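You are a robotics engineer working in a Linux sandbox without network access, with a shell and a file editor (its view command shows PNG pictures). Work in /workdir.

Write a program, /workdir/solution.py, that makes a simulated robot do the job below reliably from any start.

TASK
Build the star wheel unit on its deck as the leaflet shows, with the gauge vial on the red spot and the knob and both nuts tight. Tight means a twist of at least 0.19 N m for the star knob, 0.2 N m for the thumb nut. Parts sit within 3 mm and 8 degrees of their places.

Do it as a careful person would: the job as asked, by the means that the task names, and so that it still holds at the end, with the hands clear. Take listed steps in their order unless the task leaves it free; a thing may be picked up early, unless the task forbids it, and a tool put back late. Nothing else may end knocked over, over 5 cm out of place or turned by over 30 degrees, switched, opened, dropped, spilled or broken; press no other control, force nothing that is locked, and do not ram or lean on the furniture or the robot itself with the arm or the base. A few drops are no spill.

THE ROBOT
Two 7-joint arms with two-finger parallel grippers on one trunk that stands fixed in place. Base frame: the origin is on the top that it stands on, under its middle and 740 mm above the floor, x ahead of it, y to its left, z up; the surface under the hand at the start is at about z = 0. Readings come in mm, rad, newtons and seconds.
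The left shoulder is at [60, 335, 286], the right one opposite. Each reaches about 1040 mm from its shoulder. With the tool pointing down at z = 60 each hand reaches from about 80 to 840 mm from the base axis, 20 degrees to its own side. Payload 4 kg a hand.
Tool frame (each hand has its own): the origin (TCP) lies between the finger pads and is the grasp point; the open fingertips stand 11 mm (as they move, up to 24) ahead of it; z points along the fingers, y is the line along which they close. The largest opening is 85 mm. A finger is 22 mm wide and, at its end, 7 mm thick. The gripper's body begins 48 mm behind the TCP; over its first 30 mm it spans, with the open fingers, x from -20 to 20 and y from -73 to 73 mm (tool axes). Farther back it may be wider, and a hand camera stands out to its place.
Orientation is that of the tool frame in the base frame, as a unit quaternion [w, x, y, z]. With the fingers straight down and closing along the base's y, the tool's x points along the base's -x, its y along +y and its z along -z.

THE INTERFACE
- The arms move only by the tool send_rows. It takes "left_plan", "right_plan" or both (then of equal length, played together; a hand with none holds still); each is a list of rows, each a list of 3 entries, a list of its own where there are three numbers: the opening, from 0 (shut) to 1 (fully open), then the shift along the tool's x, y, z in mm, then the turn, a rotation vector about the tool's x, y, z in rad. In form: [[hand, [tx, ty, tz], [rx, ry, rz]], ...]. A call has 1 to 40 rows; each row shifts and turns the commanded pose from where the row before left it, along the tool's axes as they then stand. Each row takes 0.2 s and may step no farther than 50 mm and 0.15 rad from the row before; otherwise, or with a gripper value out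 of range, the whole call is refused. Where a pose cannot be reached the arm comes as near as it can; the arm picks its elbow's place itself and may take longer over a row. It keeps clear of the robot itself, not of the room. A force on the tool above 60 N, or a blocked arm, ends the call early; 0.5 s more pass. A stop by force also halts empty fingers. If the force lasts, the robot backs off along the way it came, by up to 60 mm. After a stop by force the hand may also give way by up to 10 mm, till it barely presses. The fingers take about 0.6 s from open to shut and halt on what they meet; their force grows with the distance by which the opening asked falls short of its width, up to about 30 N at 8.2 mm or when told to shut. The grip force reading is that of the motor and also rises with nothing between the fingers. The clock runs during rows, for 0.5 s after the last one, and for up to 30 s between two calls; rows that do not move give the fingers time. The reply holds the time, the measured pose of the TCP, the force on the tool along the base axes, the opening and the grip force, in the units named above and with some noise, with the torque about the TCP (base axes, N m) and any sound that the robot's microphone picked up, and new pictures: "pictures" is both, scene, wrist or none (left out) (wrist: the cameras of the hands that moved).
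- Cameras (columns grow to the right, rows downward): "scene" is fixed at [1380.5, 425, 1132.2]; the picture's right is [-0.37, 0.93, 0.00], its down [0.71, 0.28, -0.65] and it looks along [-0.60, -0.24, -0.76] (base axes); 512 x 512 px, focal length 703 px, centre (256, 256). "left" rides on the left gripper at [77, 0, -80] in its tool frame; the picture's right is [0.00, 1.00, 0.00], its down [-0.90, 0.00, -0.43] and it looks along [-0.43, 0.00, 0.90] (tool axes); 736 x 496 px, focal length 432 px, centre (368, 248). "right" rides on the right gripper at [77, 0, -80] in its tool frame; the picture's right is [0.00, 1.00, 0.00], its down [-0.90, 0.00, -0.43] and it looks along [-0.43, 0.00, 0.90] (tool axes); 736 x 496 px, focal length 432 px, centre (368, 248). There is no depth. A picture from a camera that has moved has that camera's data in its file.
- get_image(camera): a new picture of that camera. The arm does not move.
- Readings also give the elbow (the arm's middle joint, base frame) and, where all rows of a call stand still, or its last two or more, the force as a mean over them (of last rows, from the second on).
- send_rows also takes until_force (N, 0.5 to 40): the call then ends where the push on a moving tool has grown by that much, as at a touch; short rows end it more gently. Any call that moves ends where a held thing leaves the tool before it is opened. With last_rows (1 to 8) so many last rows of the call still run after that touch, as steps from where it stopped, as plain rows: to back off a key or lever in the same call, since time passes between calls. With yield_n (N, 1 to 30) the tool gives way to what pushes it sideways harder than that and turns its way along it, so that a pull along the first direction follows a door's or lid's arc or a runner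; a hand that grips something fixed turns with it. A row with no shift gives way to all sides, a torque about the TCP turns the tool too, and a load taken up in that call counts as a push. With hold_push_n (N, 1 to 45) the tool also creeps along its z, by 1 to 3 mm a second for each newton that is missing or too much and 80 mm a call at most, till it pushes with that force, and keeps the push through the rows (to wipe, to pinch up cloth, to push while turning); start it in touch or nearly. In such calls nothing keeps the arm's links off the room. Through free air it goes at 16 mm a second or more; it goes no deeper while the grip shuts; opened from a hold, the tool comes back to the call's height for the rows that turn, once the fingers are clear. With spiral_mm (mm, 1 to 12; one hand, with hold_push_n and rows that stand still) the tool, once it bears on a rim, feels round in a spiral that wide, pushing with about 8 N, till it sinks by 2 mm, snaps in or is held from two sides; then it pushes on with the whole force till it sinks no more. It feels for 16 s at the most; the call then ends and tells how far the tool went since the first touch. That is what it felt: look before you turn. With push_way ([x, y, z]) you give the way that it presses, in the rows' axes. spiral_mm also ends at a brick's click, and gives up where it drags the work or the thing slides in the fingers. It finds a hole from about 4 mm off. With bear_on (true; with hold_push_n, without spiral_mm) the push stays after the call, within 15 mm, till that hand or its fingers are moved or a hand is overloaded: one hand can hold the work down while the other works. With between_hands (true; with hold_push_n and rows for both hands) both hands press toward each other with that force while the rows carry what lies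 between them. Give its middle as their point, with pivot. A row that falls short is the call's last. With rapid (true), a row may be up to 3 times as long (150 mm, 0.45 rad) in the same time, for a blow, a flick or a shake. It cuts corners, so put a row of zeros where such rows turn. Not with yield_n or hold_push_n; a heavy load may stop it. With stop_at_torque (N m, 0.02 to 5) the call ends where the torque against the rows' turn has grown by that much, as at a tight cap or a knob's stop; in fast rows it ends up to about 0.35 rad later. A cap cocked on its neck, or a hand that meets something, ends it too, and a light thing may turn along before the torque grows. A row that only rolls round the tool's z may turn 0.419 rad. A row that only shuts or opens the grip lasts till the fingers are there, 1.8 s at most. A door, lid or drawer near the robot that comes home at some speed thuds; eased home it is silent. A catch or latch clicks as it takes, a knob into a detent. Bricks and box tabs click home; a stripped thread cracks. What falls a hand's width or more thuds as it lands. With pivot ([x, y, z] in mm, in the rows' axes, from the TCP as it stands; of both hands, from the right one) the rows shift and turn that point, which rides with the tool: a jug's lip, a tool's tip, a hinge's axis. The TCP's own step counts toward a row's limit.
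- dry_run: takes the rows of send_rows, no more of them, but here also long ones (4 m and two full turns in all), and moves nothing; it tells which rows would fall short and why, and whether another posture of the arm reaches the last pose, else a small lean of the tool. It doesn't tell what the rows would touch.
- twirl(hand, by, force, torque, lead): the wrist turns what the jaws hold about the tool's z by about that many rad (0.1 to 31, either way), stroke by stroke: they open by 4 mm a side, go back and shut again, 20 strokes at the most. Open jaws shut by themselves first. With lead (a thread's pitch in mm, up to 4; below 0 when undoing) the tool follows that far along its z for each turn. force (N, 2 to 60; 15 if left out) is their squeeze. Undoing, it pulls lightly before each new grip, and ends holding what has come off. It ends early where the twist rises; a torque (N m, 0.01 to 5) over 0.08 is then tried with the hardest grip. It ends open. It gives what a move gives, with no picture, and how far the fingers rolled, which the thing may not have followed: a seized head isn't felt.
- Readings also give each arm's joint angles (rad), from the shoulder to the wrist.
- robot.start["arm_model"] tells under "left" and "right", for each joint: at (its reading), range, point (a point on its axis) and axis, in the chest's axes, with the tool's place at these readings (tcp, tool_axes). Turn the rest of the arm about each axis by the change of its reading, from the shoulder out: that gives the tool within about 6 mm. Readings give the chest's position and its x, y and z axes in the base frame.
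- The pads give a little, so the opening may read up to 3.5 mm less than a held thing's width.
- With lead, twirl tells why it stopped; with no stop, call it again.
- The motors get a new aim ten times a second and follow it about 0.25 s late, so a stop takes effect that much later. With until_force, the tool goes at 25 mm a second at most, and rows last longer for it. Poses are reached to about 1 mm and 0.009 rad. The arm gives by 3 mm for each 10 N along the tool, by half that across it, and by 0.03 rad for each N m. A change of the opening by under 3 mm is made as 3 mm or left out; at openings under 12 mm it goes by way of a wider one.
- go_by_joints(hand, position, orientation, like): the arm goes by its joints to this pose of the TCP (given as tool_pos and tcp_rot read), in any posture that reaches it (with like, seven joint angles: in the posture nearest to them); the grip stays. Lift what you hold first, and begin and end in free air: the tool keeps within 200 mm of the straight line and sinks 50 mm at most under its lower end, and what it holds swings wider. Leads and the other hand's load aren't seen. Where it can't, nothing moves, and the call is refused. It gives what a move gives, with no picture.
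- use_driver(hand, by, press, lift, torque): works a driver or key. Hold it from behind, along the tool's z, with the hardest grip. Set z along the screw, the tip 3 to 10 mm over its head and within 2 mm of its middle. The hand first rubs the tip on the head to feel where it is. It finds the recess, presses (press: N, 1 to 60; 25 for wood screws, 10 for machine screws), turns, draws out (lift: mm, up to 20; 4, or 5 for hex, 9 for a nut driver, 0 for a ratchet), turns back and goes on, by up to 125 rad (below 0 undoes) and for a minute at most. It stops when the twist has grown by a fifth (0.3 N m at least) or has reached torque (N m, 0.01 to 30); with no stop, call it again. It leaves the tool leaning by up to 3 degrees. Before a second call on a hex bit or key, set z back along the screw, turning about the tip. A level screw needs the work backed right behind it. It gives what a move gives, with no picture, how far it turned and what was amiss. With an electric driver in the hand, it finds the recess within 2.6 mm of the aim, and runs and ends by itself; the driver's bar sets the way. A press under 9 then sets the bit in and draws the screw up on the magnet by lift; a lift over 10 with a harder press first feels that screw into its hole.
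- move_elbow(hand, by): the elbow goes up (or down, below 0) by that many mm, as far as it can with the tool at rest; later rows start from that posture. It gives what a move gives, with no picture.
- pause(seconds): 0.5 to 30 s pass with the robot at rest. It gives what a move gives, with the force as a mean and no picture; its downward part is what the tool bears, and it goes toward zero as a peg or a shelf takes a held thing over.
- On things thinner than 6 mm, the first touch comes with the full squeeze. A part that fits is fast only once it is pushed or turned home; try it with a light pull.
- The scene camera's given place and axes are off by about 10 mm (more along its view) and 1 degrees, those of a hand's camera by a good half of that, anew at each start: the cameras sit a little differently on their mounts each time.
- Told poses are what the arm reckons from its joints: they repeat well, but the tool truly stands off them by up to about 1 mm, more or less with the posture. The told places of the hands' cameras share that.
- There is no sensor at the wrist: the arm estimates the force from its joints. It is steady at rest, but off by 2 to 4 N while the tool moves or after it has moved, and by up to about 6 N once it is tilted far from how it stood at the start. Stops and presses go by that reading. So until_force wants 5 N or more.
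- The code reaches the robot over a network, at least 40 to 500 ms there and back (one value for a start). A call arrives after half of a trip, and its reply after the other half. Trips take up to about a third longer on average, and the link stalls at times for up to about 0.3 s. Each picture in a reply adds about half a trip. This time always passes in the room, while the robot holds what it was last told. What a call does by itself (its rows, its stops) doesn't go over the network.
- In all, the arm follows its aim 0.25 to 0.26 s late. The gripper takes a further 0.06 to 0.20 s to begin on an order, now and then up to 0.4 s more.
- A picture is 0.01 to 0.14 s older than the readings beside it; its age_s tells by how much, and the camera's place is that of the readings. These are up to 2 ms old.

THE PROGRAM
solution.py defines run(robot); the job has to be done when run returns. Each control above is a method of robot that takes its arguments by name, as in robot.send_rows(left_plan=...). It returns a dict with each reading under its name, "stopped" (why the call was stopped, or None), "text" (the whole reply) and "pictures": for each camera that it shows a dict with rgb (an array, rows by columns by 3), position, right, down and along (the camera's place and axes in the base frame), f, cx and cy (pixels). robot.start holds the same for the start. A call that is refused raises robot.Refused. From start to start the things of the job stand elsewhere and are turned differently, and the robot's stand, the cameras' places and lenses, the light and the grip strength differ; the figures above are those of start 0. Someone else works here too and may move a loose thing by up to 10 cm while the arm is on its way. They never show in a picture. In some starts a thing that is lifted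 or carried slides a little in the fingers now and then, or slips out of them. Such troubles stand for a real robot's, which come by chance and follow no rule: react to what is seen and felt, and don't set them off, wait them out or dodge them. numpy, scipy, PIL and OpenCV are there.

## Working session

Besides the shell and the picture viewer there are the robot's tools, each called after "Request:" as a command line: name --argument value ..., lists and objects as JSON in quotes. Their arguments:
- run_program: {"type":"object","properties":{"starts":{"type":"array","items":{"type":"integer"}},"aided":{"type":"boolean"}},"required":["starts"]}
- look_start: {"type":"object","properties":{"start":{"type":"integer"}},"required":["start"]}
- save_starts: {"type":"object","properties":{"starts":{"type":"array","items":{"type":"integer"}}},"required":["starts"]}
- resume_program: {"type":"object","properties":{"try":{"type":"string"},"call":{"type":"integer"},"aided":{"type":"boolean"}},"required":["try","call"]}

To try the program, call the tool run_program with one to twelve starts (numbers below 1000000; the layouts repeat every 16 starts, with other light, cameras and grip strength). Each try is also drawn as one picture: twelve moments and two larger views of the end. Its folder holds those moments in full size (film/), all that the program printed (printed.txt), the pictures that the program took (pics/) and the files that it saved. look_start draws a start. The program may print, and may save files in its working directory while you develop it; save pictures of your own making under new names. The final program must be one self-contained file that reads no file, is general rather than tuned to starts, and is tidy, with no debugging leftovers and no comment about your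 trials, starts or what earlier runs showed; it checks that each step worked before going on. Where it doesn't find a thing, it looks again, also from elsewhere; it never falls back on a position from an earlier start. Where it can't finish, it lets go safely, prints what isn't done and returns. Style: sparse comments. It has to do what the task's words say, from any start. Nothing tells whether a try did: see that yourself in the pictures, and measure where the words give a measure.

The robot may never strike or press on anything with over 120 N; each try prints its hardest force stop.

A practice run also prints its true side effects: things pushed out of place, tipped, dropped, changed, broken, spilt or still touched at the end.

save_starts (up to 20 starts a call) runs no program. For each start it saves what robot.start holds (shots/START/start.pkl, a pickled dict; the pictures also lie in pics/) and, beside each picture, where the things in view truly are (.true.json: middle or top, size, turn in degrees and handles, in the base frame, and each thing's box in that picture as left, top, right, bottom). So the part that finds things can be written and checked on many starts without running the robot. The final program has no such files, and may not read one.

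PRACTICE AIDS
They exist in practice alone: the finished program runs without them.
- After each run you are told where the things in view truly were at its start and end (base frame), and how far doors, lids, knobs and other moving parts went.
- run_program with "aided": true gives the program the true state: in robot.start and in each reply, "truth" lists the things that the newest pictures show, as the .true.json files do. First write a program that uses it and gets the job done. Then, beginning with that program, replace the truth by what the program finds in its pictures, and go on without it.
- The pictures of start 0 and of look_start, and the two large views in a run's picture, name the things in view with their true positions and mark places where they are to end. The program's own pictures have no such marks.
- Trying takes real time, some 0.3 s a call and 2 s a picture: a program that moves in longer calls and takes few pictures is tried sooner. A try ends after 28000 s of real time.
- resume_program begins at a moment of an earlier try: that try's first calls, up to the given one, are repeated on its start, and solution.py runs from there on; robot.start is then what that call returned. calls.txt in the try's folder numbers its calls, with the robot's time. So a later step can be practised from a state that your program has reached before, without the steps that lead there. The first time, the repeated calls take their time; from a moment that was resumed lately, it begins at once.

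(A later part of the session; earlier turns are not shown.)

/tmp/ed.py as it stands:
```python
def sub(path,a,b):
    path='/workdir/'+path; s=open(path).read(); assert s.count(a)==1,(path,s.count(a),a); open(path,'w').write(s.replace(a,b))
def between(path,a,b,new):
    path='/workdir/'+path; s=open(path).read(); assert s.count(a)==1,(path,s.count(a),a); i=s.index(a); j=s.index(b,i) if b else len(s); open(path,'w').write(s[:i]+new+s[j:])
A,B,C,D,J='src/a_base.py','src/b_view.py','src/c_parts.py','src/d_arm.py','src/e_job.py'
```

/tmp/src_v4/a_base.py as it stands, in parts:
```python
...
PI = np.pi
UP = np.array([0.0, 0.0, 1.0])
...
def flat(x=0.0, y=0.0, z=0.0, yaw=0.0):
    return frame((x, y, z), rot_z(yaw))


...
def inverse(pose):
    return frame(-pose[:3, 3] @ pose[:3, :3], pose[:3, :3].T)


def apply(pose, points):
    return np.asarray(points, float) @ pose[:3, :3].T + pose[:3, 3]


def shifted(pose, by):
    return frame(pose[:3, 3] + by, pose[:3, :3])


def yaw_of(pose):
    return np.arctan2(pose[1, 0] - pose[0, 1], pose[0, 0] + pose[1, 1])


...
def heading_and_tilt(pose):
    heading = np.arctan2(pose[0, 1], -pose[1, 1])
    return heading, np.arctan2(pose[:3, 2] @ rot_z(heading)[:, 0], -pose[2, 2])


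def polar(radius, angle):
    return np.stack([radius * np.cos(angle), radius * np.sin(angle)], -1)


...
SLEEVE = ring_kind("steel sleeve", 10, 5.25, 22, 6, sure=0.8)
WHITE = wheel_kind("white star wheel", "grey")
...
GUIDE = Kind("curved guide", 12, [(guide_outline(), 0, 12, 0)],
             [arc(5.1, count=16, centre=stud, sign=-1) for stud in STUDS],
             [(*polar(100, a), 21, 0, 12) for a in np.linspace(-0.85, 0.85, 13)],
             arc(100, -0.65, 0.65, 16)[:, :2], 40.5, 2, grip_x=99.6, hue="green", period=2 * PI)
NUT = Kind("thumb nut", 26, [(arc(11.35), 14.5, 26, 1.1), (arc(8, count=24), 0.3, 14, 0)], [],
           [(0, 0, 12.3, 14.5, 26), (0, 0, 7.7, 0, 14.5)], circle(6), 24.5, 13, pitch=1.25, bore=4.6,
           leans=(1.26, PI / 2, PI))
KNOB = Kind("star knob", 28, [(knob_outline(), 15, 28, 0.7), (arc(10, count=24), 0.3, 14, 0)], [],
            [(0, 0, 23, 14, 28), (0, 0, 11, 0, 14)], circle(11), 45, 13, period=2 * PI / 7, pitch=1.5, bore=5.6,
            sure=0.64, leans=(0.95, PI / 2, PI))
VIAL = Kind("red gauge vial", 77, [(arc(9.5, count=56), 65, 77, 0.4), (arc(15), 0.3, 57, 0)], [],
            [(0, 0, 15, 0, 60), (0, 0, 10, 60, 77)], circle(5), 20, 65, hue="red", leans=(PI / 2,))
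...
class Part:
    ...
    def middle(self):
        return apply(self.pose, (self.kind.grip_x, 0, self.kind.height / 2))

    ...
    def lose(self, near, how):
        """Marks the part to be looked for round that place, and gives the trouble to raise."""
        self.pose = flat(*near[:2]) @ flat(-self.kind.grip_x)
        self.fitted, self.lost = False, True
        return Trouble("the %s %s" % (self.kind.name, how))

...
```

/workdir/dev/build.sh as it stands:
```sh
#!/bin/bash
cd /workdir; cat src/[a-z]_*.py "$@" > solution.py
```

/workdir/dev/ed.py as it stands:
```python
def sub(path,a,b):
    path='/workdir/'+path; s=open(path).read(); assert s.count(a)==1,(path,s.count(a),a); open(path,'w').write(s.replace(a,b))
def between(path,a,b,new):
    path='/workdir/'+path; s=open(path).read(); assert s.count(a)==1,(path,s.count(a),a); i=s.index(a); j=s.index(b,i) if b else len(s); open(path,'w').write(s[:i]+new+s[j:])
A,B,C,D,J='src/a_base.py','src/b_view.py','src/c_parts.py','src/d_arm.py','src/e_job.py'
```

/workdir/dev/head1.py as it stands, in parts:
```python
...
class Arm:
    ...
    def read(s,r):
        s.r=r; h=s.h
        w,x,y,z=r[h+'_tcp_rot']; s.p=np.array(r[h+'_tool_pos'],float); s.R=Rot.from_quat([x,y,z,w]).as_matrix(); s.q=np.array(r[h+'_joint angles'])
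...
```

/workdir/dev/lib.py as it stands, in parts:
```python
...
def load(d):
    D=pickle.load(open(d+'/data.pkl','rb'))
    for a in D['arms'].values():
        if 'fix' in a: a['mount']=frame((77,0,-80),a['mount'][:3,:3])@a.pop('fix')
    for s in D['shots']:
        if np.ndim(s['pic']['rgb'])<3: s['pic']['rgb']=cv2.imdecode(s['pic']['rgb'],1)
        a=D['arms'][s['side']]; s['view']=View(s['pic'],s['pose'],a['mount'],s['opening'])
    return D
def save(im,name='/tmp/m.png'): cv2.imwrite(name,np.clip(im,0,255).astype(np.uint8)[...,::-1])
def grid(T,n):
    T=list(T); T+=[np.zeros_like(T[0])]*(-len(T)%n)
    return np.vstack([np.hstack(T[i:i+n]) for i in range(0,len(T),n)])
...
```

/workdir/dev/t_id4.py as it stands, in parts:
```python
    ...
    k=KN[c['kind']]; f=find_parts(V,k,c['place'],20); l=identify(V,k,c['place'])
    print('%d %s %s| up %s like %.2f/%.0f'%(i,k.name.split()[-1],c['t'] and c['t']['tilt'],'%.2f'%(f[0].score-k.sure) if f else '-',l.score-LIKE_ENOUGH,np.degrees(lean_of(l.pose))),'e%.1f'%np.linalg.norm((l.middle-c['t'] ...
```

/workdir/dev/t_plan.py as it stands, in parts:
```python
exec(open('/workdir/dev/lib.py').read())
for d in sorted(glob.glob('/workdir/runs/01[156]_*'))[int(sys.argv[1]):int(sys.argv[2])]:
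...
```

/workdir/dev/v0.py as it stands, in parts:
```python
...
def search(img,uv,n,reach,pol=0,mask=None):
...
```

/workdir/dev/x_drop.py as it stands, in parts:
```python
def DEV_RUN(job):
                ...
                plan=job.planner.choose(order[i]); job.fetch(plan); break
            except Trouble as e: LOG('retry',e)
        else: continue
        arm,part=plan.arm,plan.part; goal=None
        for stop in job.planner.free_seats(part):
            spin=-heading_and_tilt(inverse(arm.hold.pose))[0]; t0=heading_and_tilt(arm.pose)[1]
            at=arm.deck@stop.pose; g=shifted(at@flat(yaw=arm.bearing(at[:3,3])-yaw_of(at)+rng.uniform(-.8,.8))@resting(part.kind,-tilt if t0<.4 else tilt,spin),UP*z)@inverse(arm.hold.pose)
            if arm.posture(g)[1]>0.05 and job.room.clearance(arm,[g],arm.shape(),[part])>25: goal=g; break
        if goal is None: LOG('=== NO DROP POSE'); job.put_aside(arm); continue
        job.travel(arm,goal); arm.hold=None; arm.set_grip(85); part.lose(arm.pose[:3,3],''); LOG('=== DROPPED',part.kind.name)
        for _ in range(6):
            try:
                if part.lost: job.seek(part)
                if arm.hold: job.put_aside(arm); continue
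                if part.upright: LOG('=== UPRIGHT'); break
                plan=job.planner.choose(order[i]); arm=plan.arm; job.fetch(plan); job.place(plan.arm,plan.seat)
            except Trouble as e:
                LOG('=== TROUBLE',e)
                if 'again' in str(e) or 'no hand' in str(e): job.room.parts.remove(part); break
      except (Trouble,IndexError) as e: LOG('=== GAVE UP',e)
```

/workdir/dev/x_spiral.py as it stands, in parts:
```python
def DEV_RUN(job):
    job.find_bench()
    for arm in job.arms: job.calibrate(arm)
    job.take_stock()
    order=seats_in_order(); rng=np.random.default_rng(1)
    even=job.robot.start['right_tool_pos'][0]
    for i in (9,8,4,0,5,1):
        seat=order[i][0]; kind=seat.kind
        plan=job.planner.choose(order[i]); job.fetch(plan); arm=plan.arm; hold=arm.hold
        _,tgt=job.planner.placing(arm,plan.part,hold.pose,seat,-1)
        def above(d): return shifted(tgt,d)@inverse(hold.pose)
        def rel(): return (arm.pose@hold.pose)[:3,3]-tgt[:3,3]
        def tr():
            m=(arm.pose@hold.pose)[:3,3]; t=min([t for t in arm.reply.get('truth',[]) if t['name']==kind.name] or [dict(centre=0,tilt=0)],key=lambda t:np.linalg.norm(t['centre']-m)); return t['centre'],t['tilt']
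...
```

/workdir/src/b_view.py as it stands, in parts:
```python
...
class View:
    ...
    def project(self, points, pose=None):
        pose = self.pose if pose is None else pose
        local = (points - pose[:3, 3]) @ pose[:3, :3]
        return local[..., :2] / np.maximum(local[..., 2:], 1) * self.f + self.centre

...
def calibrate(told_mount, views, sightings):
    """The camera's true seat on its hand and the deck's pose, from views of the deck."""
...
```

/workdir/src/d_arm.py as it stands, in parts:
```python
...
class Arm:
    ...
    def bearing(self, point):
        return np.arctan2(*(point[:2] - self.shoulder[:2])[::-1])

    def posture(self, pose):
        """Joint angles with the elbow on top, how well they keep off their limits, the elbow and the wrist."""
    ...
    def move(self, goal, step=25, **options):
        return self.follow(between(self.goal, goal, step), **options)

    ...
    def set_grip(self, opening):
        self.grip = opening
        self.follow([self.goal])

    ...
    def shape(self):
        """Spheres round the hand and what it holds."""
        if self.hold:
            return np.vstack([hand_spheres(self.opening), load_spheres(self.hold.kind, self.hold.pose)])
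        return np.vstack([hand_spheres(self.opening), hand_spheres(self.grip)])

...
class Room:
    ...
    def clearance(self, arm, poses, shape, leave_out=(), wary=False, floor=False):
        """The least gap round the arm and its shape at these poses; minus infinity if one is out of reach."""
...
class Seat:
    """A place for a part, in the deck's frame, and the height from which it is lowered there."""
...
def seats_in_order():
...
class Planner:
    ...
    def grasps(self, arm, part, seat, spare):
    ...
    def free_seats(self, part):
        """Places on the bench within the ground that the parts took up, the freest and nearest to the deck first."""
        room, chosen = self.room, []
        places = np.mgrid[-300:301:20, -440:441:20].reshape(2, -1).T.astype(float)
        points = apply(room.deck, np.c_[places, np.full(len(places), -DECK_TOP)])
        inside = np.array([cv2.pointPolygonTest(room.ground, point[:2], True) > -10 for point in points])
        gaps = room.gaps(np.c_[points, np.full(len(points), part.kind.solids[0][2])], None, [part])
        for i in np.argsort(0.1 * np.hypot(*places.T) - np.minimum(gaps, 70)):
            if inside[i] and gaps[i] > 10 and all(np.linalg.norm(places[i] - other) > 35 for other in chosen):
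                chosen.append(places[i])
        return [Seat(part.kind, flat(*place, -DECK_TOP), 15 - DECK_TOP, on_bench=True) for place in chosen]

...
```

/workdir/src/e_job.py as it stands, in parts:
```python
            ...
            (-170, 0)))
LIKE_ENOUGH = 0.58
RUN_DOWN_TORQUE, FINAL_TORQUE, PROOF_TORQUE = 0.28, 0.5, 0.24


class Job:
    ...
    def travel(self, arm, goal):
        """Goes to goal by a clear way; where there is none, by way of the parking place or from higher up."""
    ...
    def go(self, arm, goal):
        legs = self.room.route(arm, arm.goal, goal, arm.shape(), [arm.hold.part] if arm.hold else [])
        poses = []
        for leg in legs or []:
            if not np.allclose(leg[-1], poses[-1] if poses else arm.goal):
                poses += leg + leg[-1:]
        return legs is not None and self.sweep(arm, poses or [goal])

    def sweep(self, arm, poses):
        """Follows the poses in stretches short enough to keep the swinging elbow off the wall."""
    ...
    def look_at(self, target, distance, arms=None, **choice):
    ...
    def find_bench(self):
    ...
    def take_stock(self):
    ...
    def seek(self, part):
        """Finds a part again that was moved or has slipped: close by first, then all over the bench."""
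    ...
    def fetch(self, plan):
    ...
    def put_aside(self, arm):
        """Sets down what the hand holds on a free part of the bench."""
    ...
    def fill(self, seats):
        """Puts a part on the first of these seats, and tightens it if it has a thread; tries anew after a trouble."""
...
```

```bash
cd /workdir/runs/031_start103; cat pics/012_left.json; python3 - <<'E'
import json,glob,os
T={int(l.split()[0]):l.split()[1] for l in open('calls.txt')}
fs=sorted(glob.glob('pics/*.json'),key=lambda f:(int(os.path.basename(f).split('_')[0])))
for f in fs[30:130]:
    j=json.load(open(f)); n=int(os.path.basename(f).split('_')[0])
    print(os.path.basename(f)[:-5],[round(x) for x in j['position']],end=' | ')
E
```

```text
{"position": [606.7, 28.8, 351.1], "right": [-0.4857, -0.8741, -0.0001], "down": [-0.8741, 0.4857, -0.0044], "along": [0.0038, -0.002, -1.0], "f": 432.0, "cx": 368.0, "cy": 248.0, "age_s": 0.039}142_left [599, -25, 256] | 148_left [879, 115, 165] | 153_left [879, 117, 165] | 165_left [879, 117, 133] | 168_left [648, -20, 244] | 178_left [647, -20, 258] | 181_left [466, -24, 138] | 186_left [466, -22, 138] | 198_left [465, -22, 106] | 201_left [413, 30, 330] | 203_left [420, 24, 247] | 206_left [501, 31, 231] | 208_left [474, -29, 138] | 210_left [473, -28, 138] | 218_left [474, -29, 105] | 223_left [511, 4, 330] | 225_left [372, 12, 248] | 227_left [453, 12, 231] | 230_left [344, -63, 139] | 235_left [343, -63, 138] | 243_left [343, -63, 105] | 247_left [666, -37, 216] | 256_left [666, -37, 233] | 258_left [902, -34, 176] | 264_left [901, -35, 176] | 272_left [901, -37, 144] | 280_left [587, -14, 253] | 289_left [588, -14, 270] | 292_left [317, -56, 150] | 295_left [318, -57, 148] | 301_left [318, -56, 110] | 308_left [463, 41, 330] | 311_left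 [450, 16, 250] | 313_left [529, 29, 234] | 322_left [420, 9, 138] | 329_left [821, 86, 330] | 331_left [819, 88, 330] | 333_left [793, 191, 312] | 336_left [723, 131, 264] | 338_left [792, 174, 248] | 340_left [267, 137, 460] | 354_right [275, -129, 436] | 359_right [559, 17, 436] | 361_right [706, 115, 239] | 364_right [696, 45, 226] | 379_left [643, 196, 461] | 381_left [794, 157, 453] | 383_left [802, -44, 452] | 385_left [555, -68, 262] | 388_left [635, -55, 247] | 391_right [813, -233, 424] | 393_right [838, -58, 398] | 399_left [891, 236, 454] | 402_left [752, 236, 462] | 404_left [427, 238, 460] | 406_left [423, 53, 365] | 408_left [489, 128, 263] | 410_left [563, 160, 246] | 415_left [301, -1, 460] | 424_right [376, -217, 437] | 430_right [599, -172, 435] | 433_left [560, 94, 160] | 435_left [494, 129, 330] | 437_left [493, 126, 263] | 440_left [567, 157, 247] | 442_left [586, 192, 309] | 444_left [479, 237, 312] | 450_left [266, 137, 458] | 461_right [276, -129, 437] | 467_right [560, 17, 436] | 469_right [548, -75, 238] | 471_right [572, -3, 226] | 477_right [518, -70, 237] | 480_right [537, 2, 226] | 488_left [642, 196, 461] | 490_left [793, 157, 454] | 492_left [800, -43, 453] | 495_right [813, -234, 424] | 497_right [839, -59, 399] | 503_left [890, 237, 455] | 505_left [752, 237, 462] | 508_left [428, 239, 460] | 510_left [423, 55, 364] | 512_left [712, 129, 264] | 514_left [782, 170, 248] | 516_left [301, 1, 460] | 524_right [376, -217, 436] | 530_right [599, -173, 435] | 534_left [464, 172, 250] | 536_left [538, 204, 235] | 538_left [560, 94, 160] | 540_left [495, 129, 330] | 542_left [493, 127, 263] | 544_left [567, 159, 247] | 546_left [588, 192, 310] | 548_left [480, 237, 311] | 554_left [266, 140, 459] | 565_right [275, -129, 437] | 571_right [560, 16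, 437] | 573_right [547, -75, 239] | 
```

```bash
cd /workdir; sed -n '196,206p;218,226p;299,336p' runs/031_start103/calls.txt | tr '\n' ';'; cat > /tmp/t.py <<'E'
exec(open('/workdir/dev/lib.py').read())
T=[]
for n in ('301_left','308_left','311_left','313_left','322_left','329_left','331_left','333_left','379_left'):
    im=cv2.imread('/workdir/runs/031_start103/pics/%s.png'%n)[...,::-1].copy(); cv2.putText(im,n,(5,25),0,.8,(255,255,0),2); T.append(cv2.resize(im,None,fx=.7,fy=.7))
save(grid(T,3))
E
python3 /tmp/t.py
```

```text
196 399.5 s send_rows;197 400.6 s send_rows;198 401.7 s send_rows;199 402.8 s send_rows;200 403.9 s send_rows;201 405.2 s send_rows;202 407.5 s send_rows;203 408.6 s send_rows;204 409.7 s send_rows;205 410.8 s send_rows;206 412.0 s send_rows;218 434.6 s send_rows;219 437.3 s send_rows;220 438.4 s send_rows;221 443.8 s send_rows;222 444.9 s send_rows;223 446.2 s send_rows;224 447.3 s send_rows;225 448.4 s send_rows;226 449.5 s send_rows;299 607.8 s move_elbow;300 610.0 s move_elbow;301 615.3 s send_rows;302 616.9 s move_elbow;303 619.3 s move_elbow;304 621.0 s send_rows;305 622.4 s send_rows;306 623.7 s send_rows;307 625.0 s send_rows;308 626.3 s send_rows;309 627.8 s send_rows;310 629.5 s send_rows;311 630.5 s send_rows;312 632.5 s send_rows;313 634.4 s send_rows;314 636.1 s send_rows;315 637.8 s send_rows;316 638.9 s send_rows;317 645.1 s send_rows;318 646.2 s send_rows;319 648.1 s send_rows;320 649.8 s send_rows;321 650.9 s send_rows;322 653.2 s move_elbow;323 654.8 s move_elbow;324 656.0 s move_elbow;325 658.0 s send_rows;326 659.5 s send_rows;327 661.0 s send_rows;328 662.7 s send_rows;329 665.0 s send_rows;330 666.5 s send_rows;331 667.6 s move_elbow;332 668.8 s move_elbow;333 670.0 s move_elbow;334 672.5 s send_rows;335 673.6 s send_rows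;336 676.3 s send_rows;
```

View /tmp/m.png

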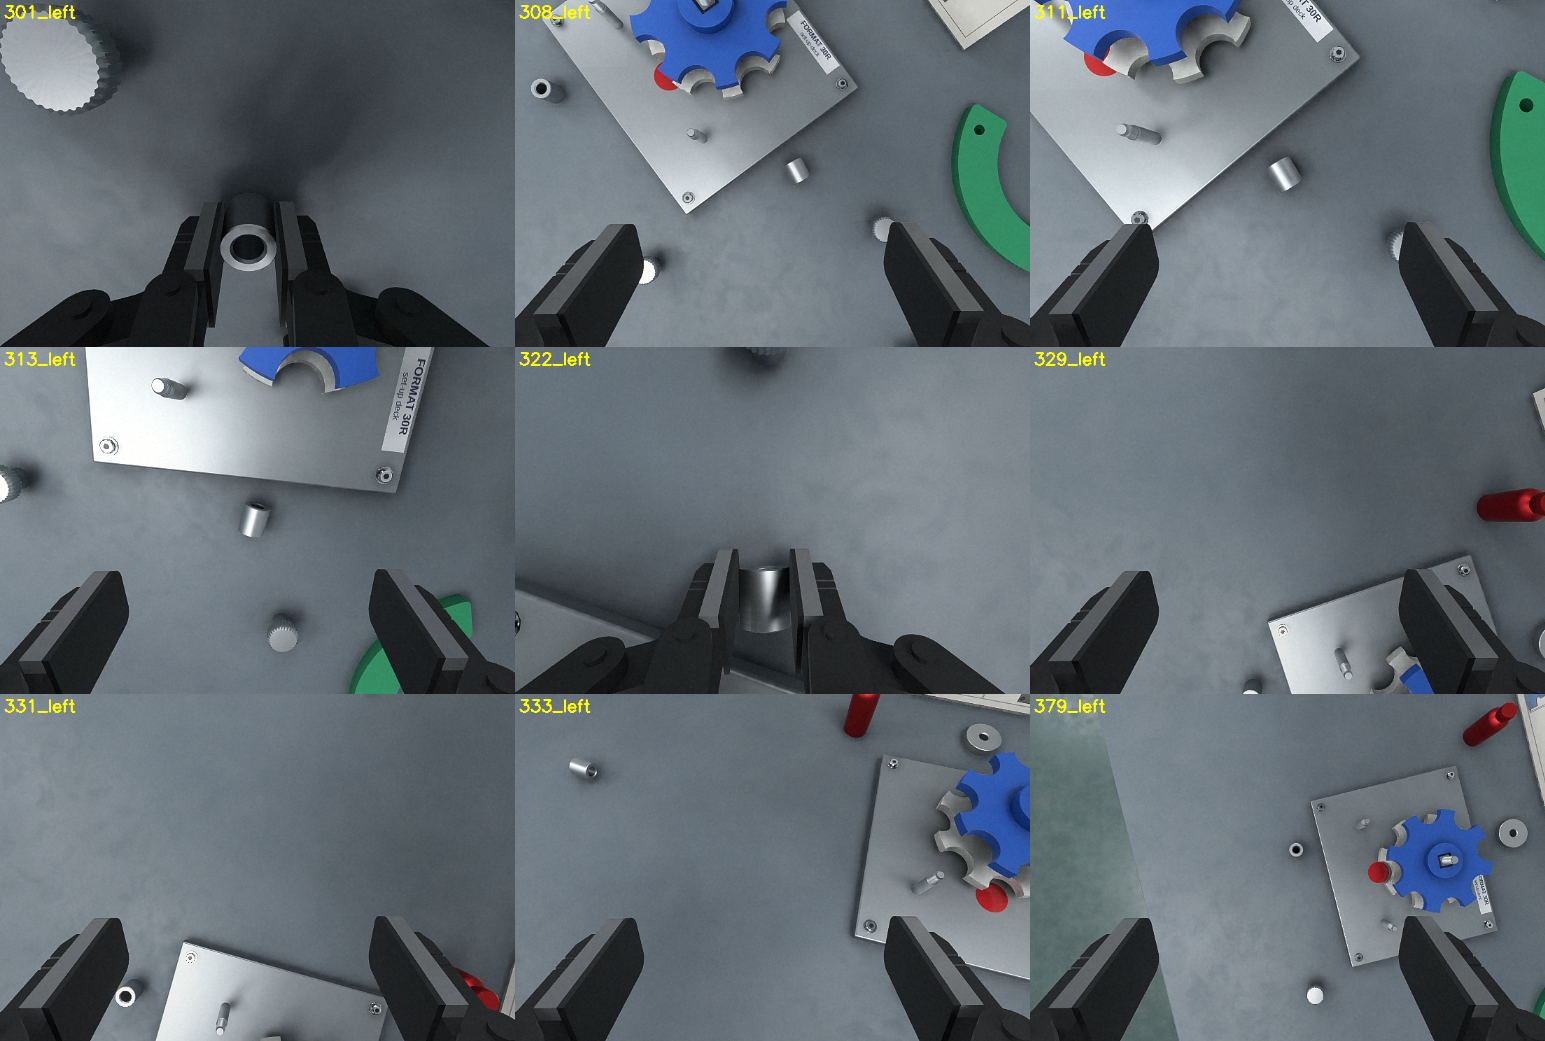

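```bash
cd /workdir; cat > /tmp/t.py <<'E'
import glob,pickle,re,numpy as np
np.set_printoptions(precision=1,suppress=True,linewidth=200)
for f in sorted(glob.glob('/workdir/runs/0[23]*/log.txt')):
    L=open(f).read().split('\n')
    for i,l in enumerate(L):
        if 'seek:' in l and any('slipped' in x or 'DROPPED' in x for x in L[max(0,i-5):i]):
            ft=[x for x in L[:i] if ' fetch ' in x and '->' in x][-1:]
            res=[x for x in L[i+1:] if re.search(r' seek (?!:)',x)][:1]
            print(f.split('/')[3],'DROP' if any('DROPPED' in x for x in L[max(0,i-5):i]) else 'SLIP', l.split('TRUE')[0].strip()[:70],'| held',ft and ft[0].split()[0],ft and re.findall(r'at (\[.*?\])',ft[0]),'=>',res and re.findall(r'TRUE.*tilt \d+',res[0]))
E
python3 /tmp/t.py
```

```text
023_start48 SLIP 380.1 #226  seek: steel sleeve [ 615.3 -118.3   11. ] 0 | held 378.7 ['[ 615.04 -121.47   49.28]'] => []
023_start48 SLIP 475.4 #286  seek: steel sleeve [ 615.3 -118.3   11. ] 0 | held 378.7 ['[ 615.04 -121.47   49.28]'] => []
023_start48 SLIP 605.1 #380  seek: steel sleeve [ 615.3 -118.3   11. ] 0 | held 378.7 ['[ 615.04 -121.47   49.28]'] => []
023_start63 SLIP 289.2 #154  seek: black spacer [478.5 -74.6   7. ] 0 | held 239.7 ['[242.83 401.23  51.85]'] => ['TRUE [478.0, -73.0, 7.0] yaw 21.0 tilt 0']
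023_start63 SLIP 838.9 #408  seek: thumb nut [ 433.8 -114.5   13. ] 0 | held 836.2 ['[ 447.76 -238.42   53.53]'] => ['TRUE [440.0, -148.0, 13.0] yaw -58.0 tilt 0']
027_start67 SLIP 233.6 #116  seek: bronze collar [470.6 266.4   5. ] 0 | held 232.0 ['[467.63 282.66  44.77]'] => ['TRUE [463.0, 294.0, 5.0] yaw -161.0 tilt 0']
027_start67 SLIP 327.8 #182  seek: white star wheel [675.3 222.5  11. ] 0 | held 275.7 ['[462.26 294.74  45.99]'] => ['TRUE [677.0, 222.0, 11.0] yaw -177.0 tilt 0']
027_start67 SLIP 843.8 #425  seek: thumb nut [ 524.6 -162.    13. ] 0 | held 567.2 ['[135.99  58.6   52.85]'] => ['TRUE [473.0, -186.0, 13.0] yaw 37.0 tilt 180']
028_start68 DROP 221.5 #109  seek: thumb nut [739.6 -92.4  13. ] 0 | held 213.5 ['[318.96 120.79  53.17]'] => ['TRUE [710.0, -80.0, 13.0] yaw 61.0 tilt 180']
028_start68 DROP 575.6 #288  seek: star knob [814.8 -92.4  14. ] 0 | held 564.1 ['[334.51 -38.6   54.15]'] => []
028_start68 DROP 941.0 #440  seek: red gauge vial [ 320.5 -116.5   38.5] 0 | held 932.8 ['[ 885.27 -139.39   78.75]'] => []
028_start72 DROP 215.9 #78  seek: thumb nut [ 521.6 -219.8   13. ] 0 | held 210.7 ['[ 366.74 -187.16   53.88]'] => ['TRUE [486.0, -182.0, 13.0] yaw 9.0 tilt 180']
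028_start72 DROP 667.9 #250  seek: star knob [363.3 393.2  14. ] 0 | held 648.1 ['[ 450.39 -271.82   53.98]'] => []
028_start72 DROP 679.3 #253  seek: star knob [363.3 393.2  14. ] 0 | held 648.1 ['[ 450.39 -271.82   53.98]'] => []
029_start66 DROP 228.9 #110  seek: star knob [792.3  -2.8  14. ] 0 | held 220.3 ['[272.15  22.42  55.38]'] => ['TRUE [824.0, -104.0, 19.0] yaw 19.0 tilt 165']
029_start66 DROP 277.1 #139  seek: thumb nut [789.  28.  13.] 0 | held 270.4 ['[490.45 244.59  53.97]'] => ['TRUE [842.0, -23.0, 13.0] yaw 107.0 tilt 180']
029_start66 DROP 426.5 #235  seek: steel sleeve [744.4 -97.9  11. ] 0 | held 419.3 ['[329.61 109.86  51.72]'] => ['TRUE [612.0, -190.0, 10.0] yaw 94.0 tilt 90']
029_start66 DROP 488.8 #272  seek: star knob [367.9 150.6  14. ] 0 | held 481.0 ['[ 827.3  -103.54   54.54]'] => ['TRUE [361.0, 130.0, 14.0] yaw 79.0 tilt 180']
029_start66 DROP 808.4 #465  seek: thumb nut [781.5 -65.1  13. ] 0 | held 798.6 ['[357.92  30.1   53.6 ]'] => ['TRUE [678.0, -120.0, 12.0] yaw 7.0 tilt 72']
029_start68 DROP 319.0 #147  seek: star knob [738.  -95.3  14. ] 0 | held 312.3 ['[333.44 -38.44  54.46]'] => ['TRUE [700.0, -89.0, 14.0] yaw -79.0 tilt 180']
029_start68 DROP 466.4 #234  seek: steel sleeve [743.2 -87.   11. ] 0 | held 459.5 ['[406.18 -52.45  51.8 ]'] => ['TRUE [772.0, -123.0, 11.0] yaw 115.0 tilt 0']
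029_start68 DROP 522.7 #265  seek: steel sleeve [814.  -95.1  11. ] 0 | held 511.3 ['[274.26 -12.28  51.58]'] => ['TRUE [772.0, -91.0, 11.0] yaw -150.0 tilt 180']
029_start68 DROP 574.5 #297  seek: red gauge vial [328.9 -69.4  38.5] 0 | held 566.1 ['[ 883.84 -137.61   77.81]'] => ['TRUE [339.0, -72.0, 15.0] yaw 68.0 tilt 90']
029_start72 DROP 221.8 #77  seek: thumb nut [ 526.3 -210.5   13. ] 0 | held 215.3 ['[ 366.95 -187.42   53.79]'] => ['TRUE [453.0, -32.0, 12.0] yaw 146.0 tilt 72']
029_start72 DROP 298.3 #110  seek: thumb nut [327.4 356.8  13. ] 0 | held 282.3 ['[ 572.56 -280.68   53.07]'] => ['TRUE [306.0, 291.0, 12.0] yaw -16.0 tilt 72']
029_start72 DROP 554.5 #236  seek: star knob [334.9 357.3  14. ] 0 | held 541.8 ['[ 480.62 -345.17   54.04]'] => ['TRUE [334.0, 354.0, 23.0] yaw 3.0 tilt 90']
029_start72 DROP 944.5 #424  seek: steel sleeve [ 518.3 -261.1   11. ] 0 | held 933.7 ['[ 307.5  -139.19   50.98]'] => ['TRUE [541.0, -279.0, 11.0] yaw 45.0 tilt 0']
029_start77 DROP 298.0 #122  seek: black spacer [ 786.9 -101.2    7. ] 0 | held 289.9 ['[521.72 278.52  47.43]'] => ['TRUE [846.0, -89.0, 7.0] yaw -145.0 tilt 0']
029_start77 DROP 348.0 #151  seek: steel sleeve [ 439.6 -126.9   11. ] 0 | held 341.4 ['[563.55 176.02  50.2 ]'] => ['TRUE [440.0, -141.0, 10.0] yaw 0.0 tilt 90']
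029_start77 DROP 562.5 #279  seek: red gauge vial [623.9 216.5  38.5] 0 | held 556.0 ['[879.12 -61.5   76.77]'] => ['TRUE [879.0, -62.0, 39.0] yaw 118.0 tilt 0']
030_start66 DROP 200.2 #99  seek: star knob [824.1  14.9  14. ] 0 | held 193.0 ['[304.64 -33.59  55.4 ]'] => ['TRUE [935.0, 52.0, 14.0] yaw 95.0 tilt 180']
030_start66 DROP 367.8 #209  seek: thumb nut [788.4  22.5  13. ] 0 | held 361.4 ['[530.12 282.96  53.12]'] => ['TRUE [758.0, 30.0, 13.0] yaw 153.0 tilt 180']
030_start66 DROP 584.0 #363  seek: steel sleeve [756.6 -87.1  11. ] 0 | held 577.6 ['[400.55 -59.24  51.25]'] => ['TRUE [763.0, -111.0, 11.0] yaw -124.0 tilt 0']
030_start68 DROP 307.8 #149  seek: star knob [741.8 -89.8  14. ] 0 | held 300.9 ['[334.1  -38.29  54.84]'] => ['TRUE [703.0, -42.0, 14.0] yaw -141.0 tilt 180']
030_start68 DROP 633.3 #351  seek: red gauge vial [ 322.3 -114.6   38.5] 0 | held 624.1 ['[ 885.44 -138.43   79.99]'] => ['TRUE [320.0, -124.0, 15.0] yaw 30.0 tilt 90']
030_start72 DROP 258.1 #104  seek: thumb nut [ 515.8 -224.    13. ] 0 | held 247.2 ['[330.39 370.02  53.12]'] => ['TRUE [515.0, -224.0, 13.0] yaw 60.0 tilt 90']
030_start72 DROP 571.0 #276  seek: steel sleeve [ 493.  -255.1   11. ] 0 | held 564.7 ['[ 307.94 -138.97   50.51]'] => ['TRUE [488.0, -287.0, 11.0] yaw -15.0 tilt 0']
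030_start77 DROP 207.7 #93  seek: black spacer [ 786.7 -103.2    7. ] 0 | held 199.4 ['[522.06 278.39  47.7 ]'] => ['TRUE [825.0, -95.0, 7.0] yaw -146.0 tilt 0']
030_start77 DROP 251.9 #120  seek: steel sleeve [747.7 -62.8  11. ] 0 | held 245.2 ['[564.66 176.41  51.55]'] => ['TRUE [778.0, -54.0, 11.0] yaw 14.0 tilt 0']
030_start77 DROP 291.1 #146  seek: red gauge vial [623.3 212.3  38.5] 0 | held 284.7 ['[878.73 -61.26  79.74]'] => ['TRUE [632.0, 214.0, 15.0] yaw 72.0 tilt 90']
```

```bash
cd /workdir; cat > /tmp/e.py <<'E'
exec(open('/workdir/dev/ed.py').read())
sub(D,'''        for i in np.argsort(0.1 * np.hypot(*places.T) - np.minimum(gaps, 70)):''','''        ways = 0.1 * np.hypot(*places.T) + 0.15 * np.linalg.norm(points - part.middle, axis=1)
        for i in np.argsort(ways - np.minimum(gaps, 50)):''')
sub(D,'the freest and nearest to the deck first','the freest and nearest first')
sub(J,'''        poses = []
        for leg in legs or []:
            if not np.allclose(leg[-1], poses[-1] if poses else arm.goal):
                poses += leg + leg[-1:]
        return legs is not None and self.sweep(arm, poses or [goal])
''','''        poses = [arm.goal]
        for leg in legs or []:
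            if not np.allclose(leg[-1], poses[-1]):
                for pose in leg + leg[-1:]:
                    poses += between(poses[-1], pose, CARRY_STEP, 0.145) if arm.hold else [pose]
        return legs is not None and self.sweep(arm, poses[1:] or [goal])
''')
sub(J,'LIKE_ENOUGH = 0.58\n','LIKE_ENOUGH = 0.58\nCARRY_STEP = 15.0\n')
E
python3 /tmp/e.py
cat > dev/x_data.py <<'E'
def DEV_RUN(job):
    job.find_bench()
    for arm in job.arms: job.calibrate(arm)
    job.take_stock()
    room=job.room; order=seats_in_order(); seed=int(job.robot.start['right_tool_pos'][0]*10); rng=np.random.default_rng(seed)
    mode=MODES[round(job.robot.start['right_tool_pos'][0],1)] if 0 else None
    early=[p for p in room.parts if p.kind is VIAL][0].pose[0,3]
    def deckpt(x,y): return apply(room.deck,(x,y,0))[:2]
    def edge():
        s=rng.integers(3); o=rng.uniform(-8,10)
        return deckpt(*[(134+o,rng.uniform(-90,90)),(rng.uniform(-60,110),124+o),(rng.uniform(-60,110),-124-o)][s])
    def near_small():
        p=rng.choice([p for p in room.parts if p.kind in (NUT,SLEEVE,KNOB) and not p.fitted]); return p.middle[:2]+polar(rng.uniform(25,55),rng.uniform(0,7))
    def ring(a,b,lo=0,hi=7): return lambda: deckpt(*polar(rng.uniform(a,b),rng.uniform(lo,hi)))
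    pattern=PATTERN(job)
    plans={0:(0,[(0,edge),(2,edge),(8,edge),(1,ring(120,170,-1,1)),(3,near_small),(5,near_small)]),
           1:(2,[(2,ring(35,50)),(8,edge),(3,ring(70,110)),(5,ring(120,170,-1.5,1.5))]),
           2:(6,[(6,ring(38,50)),(8,ring(42,50)),(6,ring(95,105,-.4,.4)),(9,edge),(7,ring(90,110,-.3,.3))]),
           3:(4,[(4,ring(36,46)),(9,ring(45,52)),(5,ring(80,120,-.6,.6)),(4,edge),(6,edge)])}[pattern]
    for seats in order[:plans[0]]:
        for i in range(len(seats)): job.fill(seats[i:])
    for i,where in plans[1]:
      try:
        seats=[s for s in order[i]][:sum(p.kind is order[i][0].kind and not p.fitted for p in room.parts)]
        for _ in range(3):
            try:
                for p in room.parts:
                    if p.lost: job.seek(p)
                if job.active and job.active.hold: job.put_aside(job.active)
                kind=order[i][0].kind; part=[p for p in room.parts if p.kind is kind and not p.fitted][0]
                plan=min((q for a in job.arms for q in job.planner.grasps(a,part,Seat(kind,flat(),0,True),16)),key=lambda q:q.cost); job.fetch(plan); break
            except Trouble as e: LOG('retry',e)
        else: continue
        arm=plan.arm; goal=None
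        for _ in range(30):
            at=where(); turn=arm.bearing(at)-heading_and_tilt(arm.pose)[0]
            for z in range(30,140,8):
                t=flat(*at,z,yaw_of(part.pose)+turn+rng.uniform(-.5,.5))@flat(-part.kind.grip_x); g=t@inverse(arm.hold.pose)
                if arm.posture(g)[1]>0.05 and room.clearance(arm,[g],arm.shape(),[part],floor=True)>12: goal=g; break
            if goal is not None: break
        if goal is None: LOG('=== NO DROP POSE'); job.put_aside(arm); continue
        job.travel(arm,goal); arm.hold=None; arm.set_grip(min(85,arm.opening+8)); near=arm.pose[:3,3]; arm.move(shifted(arm.goal,UP*50)); part.lose(near,''); near=part.grip_point
        LOG('=== DROPPED',part.kind.name,near,z)
        for turn,tilt in ((0,.45),(1,.1),(-1,.8)):
            job.look_at(near,320,turns=(turn,.6*turn,turn+.5,turn-.5),tilts=(tilt,.45,.65,.25,.85))
        tr=[t for t in job.active.reply.get('truth',[]) if t['name']==part.kind.name]
        tr=[t for t in tr if not any(q is not part and q.kind is part.kind and np.linalg.norm(q.middle-t['centre'])<8 for q in room.parts)]
        if tr:
            t=min(tr,key=lambda t:np.linalg.norm(t['centre']-near)); c=np.array(t['centre']); LOG('=== TRUE',t['centre'],t['yaw'],t['tilt'])
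            part.pose=flat(*c[:2],c[2]-part.kind.height/2,np.radians(t['yaw'])-(PI/2 if part.kind is GUIDE else 0))@flat(-82.5*(part.kind is GUIDE))
            for ch in ({},dict(turns=(0.8,-0.8,0.3,-0.3),tilts=(0.1,0.8,0.25,0.65))): job.look_at(c,230 if part.kind.leans else 300,**ch)
        part.lost=False; part.fitted=True
      except (Trouble,IndexError,ValueError) as e: LOG('=== GAVE UP',e)
def PATTERN(job):
    import os,re
    v=[p for p in job.room.parts if p.kind is WHITE][0].pose[0,3]
    return min(((620,0),(759,1),(802,2),(827,3)),key=lambda t:abs(t[0]-v))[1]
E
sed -i '/mode=MODES/d;/early=/d' dev/x_data.py; dev/build.sh dev/x_log.py dev/x_data.py; python3 -c "import solution"
```

```text
(no output)
```

Request:
run_program --starts '[100,101,102,119]' --aided true

```text
start 100: the program ran to its end; ended at 641 s after 380 calls; force stops 0; side effects: none; picture: runs/032_start100/film.png
truly, at the start (base frame, mm): bronze collar middle [381.0, 201.0, 5.0], turned -42.0 degrees; white star wheel middle [620.0, 291.0, 11.0], turned 88.0 degrees; black spacer middle [409.0, -122.0, 7.0], turned -19.0 degrees; blue star wheel middle [792.0, 6.0, 11.0], turned 148.0 degrees; curved guide middle [158.0, -111.0, 6.0], turned 64.0 degrees; red gauge vial middle [884.0, -138.0, 39.0], turned -5.0 degrees; clamp disc middle [488.0, 185.0, 5.0], turned -140.0 degrees; steel sleeve middle [274.0, -11.0, 11.0], turned -98.0 degrees; steel sleeve middle [406.0, -52.0, 11.0], turned 167.0 degrees; star knob middle [334.0, -38.0, 14.0], turned -135.0 degrees; thumb nut middle [318.0, 120.0, 13.0], turned 75.0 degrees; thumb nut middle [220.0, 86.0, 13.0], turned 100.0 degrees; leaflet middle [550.0, -288.0, 133.0], turned -180.0 degrees
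truly, at the end (base frame, mm): bronze collar middle [668.0, -18.0, 17.0], turned -46.0 degrees; white star wheel middle [455.0, 142.0, 22.0], turned 61.0 degrees; black spacer middle [557.0, 119.0, 19.0], turned 10.0 degrees; blue star wheel middle [363.0, -98.0, 26.0], turned 128.0 degrees; curved guide middle [452.0, -96.0, 27.0], turned 142.0 degrees; red gauge vial middle [884.0, -138.0, 39.0], turned -5.0 degrees; clamp disc middle [373.0, -8.0, 5.0], turned -161.0 degrees; steel sleeve middle [274.0, -11.0, 11.0], turned -98.0 degrees; steel sleeve middle [406.0, -52.0, 11.0], turned 167.0 degrees; star knob middle [338.0, -39.0, 16.0], turned -139.0 degrees; thumb nut middle [318.0, 120.0, 13.0], turned 75.0 degrees; thumb nut middle [220.0, 86.0, 13.0], turned 100.0 degrees; leaflet middle [550.0, -288.0, 133.0], turned -180.0 degrees
time 640.9 calls 380 real 714

start 101: the program ran to its end; ended at 507 s after 287 calls; force stops 0; side effects: none; picture: runs/032_start101/film.png
truly, at the start (base frame, mm): bronze collar middle [543.0, 192.0, 5.0], turned -91.0 degrees; white star wheel middle [759.0, 212.0, 11.0], turned 101.0 degrees; black spacer middle [361.0, 77.0, 7.0], turned 37.0 degrees; blue star wheel middle [847.0, -35.0, 11.0], turned 42.0 degrees; curved guide middle [294.0, -131.0, 6.0], turned 164.0 degrees; red gauge vial middle [880.0, 223.0, 39.0], turned -100.0 degrees; clamp disc middle [372.0, -330.0, 5.0], turned -20.0 degrees; steel sleeve middle [304.0, 51.0, 11.0], turned 163.0 degrees; steel sleeve middle [309.0, 223.0, 11.0], turned -15.0 degrees; star knob middle [463.0, 244.0, 14.0], turned -96.0 degrees; thumb nut middle [428.0, 64.0, 13.0], turned -9.0 degrees; thumb nut middle [168.0, -35.0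, 13.0], turned -110.0 degrees; leaflet middle [684.0, -243.0, 133.0], turned -179.0 degrees
truly, at the end (base frame, mm): white star wheel middle [600.0, 0.0, 33.0], turned 90.0 degrees; black spacer middle [639.0, -8.0, 39.0], turned 56.0 degrees; blue star wheel middle [734.0, 14.0, 22.0], turned 34.0 degrees; curved guide middle [468.0, 24.0, 26.0], turned 115.0 degrees; red gauge vial middle [880.0, 223.0, 39.0], turned -100.0 degrees; clamp disc middle [744.0, 96.0, 11.0], turned 54.0 degrees; steel sleeve middle [304.0, 51.0, 11.0], turned 163.0 degrees; steel sleeve middle [309.0, 223.0, 11.0], turned -15.0 degrees; star knob middle [463.0, 244.0, 14.0], turned -96.0 degrees; thumb nut middle [425.0, 62.0, 13.0], turned -7.0 degrees; thumb nut middle [168.0, -35.0, 13.0], turned -110.0 degrees; leaflet middle [684.0, -243.0, 133.0], turned -179.0 degrees
time 507.2 calls 287 real 567

start 102: the program ran to its end; ended at 1104 s after 569 calls; force stops 0; side effects: none; picture: runs/032_start102/film.png
truly, at the start (base frame, mm): bronze collar middle [558.0, 293.0, 5.0], turned 82.0 degrees; white star wheel middle [802.0, 176.0, 11.0], turned 2.0 degrees; black spacer middle [408.0, -71.0, 7.0], turned -7.0 degrees; blue star wheel middle [825.0, -87.0, 11.0], turned 153.0 degrees; curved guide middle [259.0, -142.0, 6.0], turned 119.0 degrees; red gauge vial middle [973.0, -216.0, 39.0], turned -5.0 degrees; clamp disc middle [401.0, 49.0, 5.0], turned -88.0 degrees; steel sleeve middle [258.0, 123.0, 11.0], turned 152.0 degrees; steel sleeve middle [303.0, 62.0, 11.0], turned 136.0 degrees; star knob middle [419.0, 206.0, 14.0], turned 16.0 degrees; thumb nut middle [474.0, -168.0, 13.0], turned 75.0 degrees; thumb nut middle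 [162.0, 2.0, 13.0], turned 128.0 degrees
truly, at the end (base frame, mm): white star wheel middle [600.0, 0.0, 33.0], turned 0.0 degrees; blue star wheel middle [600.0, 0.0, 69.0], turned 180.0 degrees; curved guide middle [600.0, 82.0, 40.0], turned 180.0 degrees; red gauge vial middle [604.0, 275.0, 15.0], turned -1.0 degrees; clamp disc middle [642.0, 18.0, 73.0], turned -73.0 degrees; steel sleeve middle [672.0, 74.0, 23.0], turned -161.0 degrees; star knob middle [381.0, 33.0, 14.0], turned 172.0 degrees; thumb nut middle [568.0, 102.0, 57.0], turned 128.0 degrees; thumb nut middle [574.0, 33.0, 81.0], turned 138.0 degrees; leaflet middle [678.0, -313.0, 133.0], turned -180.0 degrees
Trying again: the curved guide is not where it was
Trying again: the curved guide slipped out of the fingers
time 1103.8 calls 569 real 1217

start 119: the program ran to its end; ended at 609 s after 354 calls; force stops 0; side effects: none; picture: runs/032_start119/film.png
truly, at the start (base frame, mm): bronze collar middle [572.0, 184.0, 5.0], turned 92.0 degrees; white star wheel middle [827.0, 128.0, 11.0], turned 9.0 degrees; black spacer middle [408.0, 27.0, 7.0], turned -74.0 degrees; blue star wheel middle [916.0, -49.0, 11.0], turned -179.0 degrees; curved guide middle [298.0, -135.0, 6.0], turned 168.0 degrees; red gauge vial middle [762.0, -126.0, 39.0], turned -113.0 degrees; clamp disc middle [608.0, -143.0, 5.0], turned 78.0 degrees; steel sleeve middle [660.0, 172.0, 11.0], turned 162.0 degrees; steel sleeve middle [275.0, 7.0, 11.0], turned 35.0 degrees; star knob middle [208.0, 43.0, 14.0], turned -58.0 degrees; thumb nut middle [347.0, -17.0, 13.0], turned -74.0 degrees; thumb nut middle [455.0, 196.0, 13.0], turned 103.0 degrees; leaflet middle [651.0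, -298.0, 133.0], turned 179.0 degrees
truly, at the end (base frame, mm): white star wheel middle [600.0, 0.0, 33.0], turned 0.0 degrees; blue star wheel middle [600.0, 0.0, 69.0], turned -90.0 degrees; curved guide middle [704.0, 183.0, 20.0], turned -143.0 degrees; red gauge vial middle [762.0, -126.0, 39.0], turned -113.0 degrees; clamp disc middle [608.0, -143.0, 5.0], turned 78.0 degrees; steel sleeve middle [660.0, 173.0, 11.0], turned 163.0 degrees; steel sleeve middle [561.0, -11.0, 79.0], turned 38.0 degrees; star knob middle [617.0, 45.0, 82.0], turned -5.0 degrees; thumb nut middle [479.0, 96.0, 25.0], turned -32.0 degrees; thumb nut middle [455.0, 196.0, 13.0], turned 103.0 degrees; leaflet middle [651.0, -298.0, 133.0], turned 179.0 degrees
time 608.7 calls 354 real 738
```

```bash
cd /workdir; uptime; grep -h "===\|!!" runs/032_*/log.txt | cut -c1-150; tail -1 runs/027_start6*/printed.txt
```

```text
 07:26:35 up  8:08,  0 users,  load average: 0.00, 0.07, 0.21
 294.3 #146  === DROPPED bronze collar [667.7 -18.7   0. ] 46
 318.1 #166  === TRUE [668.0, -18.0, 17.0] -46.0 0
 379.6 #211  === DROPPED black spacer [523.4 127.7   0. ] 46
 390.5 #217  === TRUE [518.0, 125.0, 19.0] 14.0 0
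 430.7 #244  === DROPPED clamp disc [416.7  -4.9   0. ] 46
 441.6 #250  === TRUE [373.0, -8.0, 5.0] -161.0 0
 488.7 #281  === DROPPED white star wheel [459.8 108.4   0. ] 78
 499.6 #287  === TRUE [455.0, 142.0, 22.0] 61.0 10
 545.7 #317  === DROPPED blue star wheel [365.4 -80.3   0. ] 126
 556.2 #323  === TRUE [363.0, -98.0, 26.0] 128.0 14
 619.3 #367  === DROPPED curved guide [456.1 -64.6   0. ] 54
 629.8 #373  === TRUE [452.0, -96.0, 27.0] 142.0 14
 307.1 #162  === DROPPED black spacer [641.6  -5.7   0. ] 62
 317.9 #168  === TRUE [642.0, -6.0, 39.0] 65.0 0
 370.4 #198  === DROPPED clamp disc [722.8  92.7   0. ] 46
 383.4 #205  === TRUE [723.0, 91.0, 17.0] 47.0 0
 420.8 #234  === DROPPED blue star wheel [692.7  17.7   0. ] 134
 436.0 #243  === TRUE [734.0, 14.0, 22.0] 34.0 9
 484.1 #275  === DROPPED curved guide [470.9  25.    0. ] 46
 495.1 #281  === TRUE [468.0, 24.0, 26.0] 115.0 10
 602.9 #294    close_look !! the curved guide is not where it was
 602.9 #294  fetch !! the curved guide is not where it was
 665.2 #328  fetch !! the curved guide slipped out of the fingers
 792.4 #397  === DROPPED thumb nut [575.2  33.3   0. ] 86
 805.0 #403  === TRUE [575.0, 34.0, 81.0] 138.0 0
 856.9 #433  === DROPPED clamp disc [638.9  16.1   0. ] 94
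 869.5 #439  === TRUE [642.0, 18.0, 73.0] -73.0 0
 918.9 #468  === DROPPED thumb nut [566.9  99.2   0. ] 62
 935.1 #476  === TRUE [568.0, 102.0, 57.0] 128.0 6
 992.8 #508  === DROPPED star knob [470.   33.9   0. ] 46
1006.0 #515  === TRUE [381.0, 33.0, 14.0] 172.0 180
1063.6 #548  === DROPPED red gauge vial [596.5 102.4   0. ] 86
1078.7 #556  === TRUE [604.0, 275.0, 15.0] -1.0 90
 400.8 #229  === DROPPED steel sleeve [560.7 -11.5   0. ] 86
 413.4 #235  === TRUE [561.0, -11.0, 79.0] 38.0 0
 464.4 #266  === DROPPED star knob [616.7  45.6   0. ] 86
 475.3 #272  === TRUE [617.0, 45.0, 82.0] -5.0 0
 525.2 #302  === DROPPED curved guide [643.7 106.8   0. ] 86
 536.0 #308  === TRUE [704.0, 183.0, 20.0] -143.0 163
 551.5 #318  === GAVE UP min() iterable argument is empty
 582.0 #340  === DROPPED thumb nut [478.7  95.9   0. ] 46
 593.4 #346  === TRUE [479.0, 96.0, 25.0] -32.0 0tail: option used in invalid context -- 1
```

```bash
cd /workdir; cat > dev/t_samples.py <<'E'
exec(open('/workdir/dev/lib.py').read())
import re
S=[]
for d in sorted(glob.glob('/workdir/runs/032_*')):
    D=pickle.load(open(d+'/data.pkl','rb')); L=open(d+'/log.txt').read().split('\n')
    ev=[l for l in L if '=== DROPPED' in l or '=== TRUE' in l]
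    for a,b in zip(ev[::2],ev[1::2]):
        c0=int(re.search(r'#(\d+)',a)[1]); name=re.search(r'DROPPED (.*?) \[',a)[1]; t=eval('('+re.search(r'TRUE (.*)',b)[1].replace('] ','],').replace('.0 ','.0,')+')')
        shots=[s for s in D['shots'] if s['call']>c0][:5]
        S.append(dict(run=d[-12:],name=name,true=t,shots=shots,D=dict(start=D['start'],arms=D['arms'],leaflet=D['leaflet'],ground=D['ground'])))
pickle.dump(S,open('/workdir/dev/samples.pkl','wb'))
T=[]
for i,s in enumerate(S):
    sh=s['shots'][4]; im=cv2.imdecode(sh['pic']['rgb'],1); v=View(dict(sh['pic'],rgb=im),sh['pose'],s['D']['arms'][sh['side']]['mount'])
    u=v.project(np.array(s['true'][0],float)); c=cv2.getRectSubPix(im,(300,300),tuple(map(float,u))); cv2.putText(c,'%d %s %s'%(i,s['name'][-6:],s['true'][2]),(3,18),0,.6,(255,255,0),2); T.append(c)
save(grid(T,5))
E
python3 dev/t_samples.py
```

```text
(no output)
```

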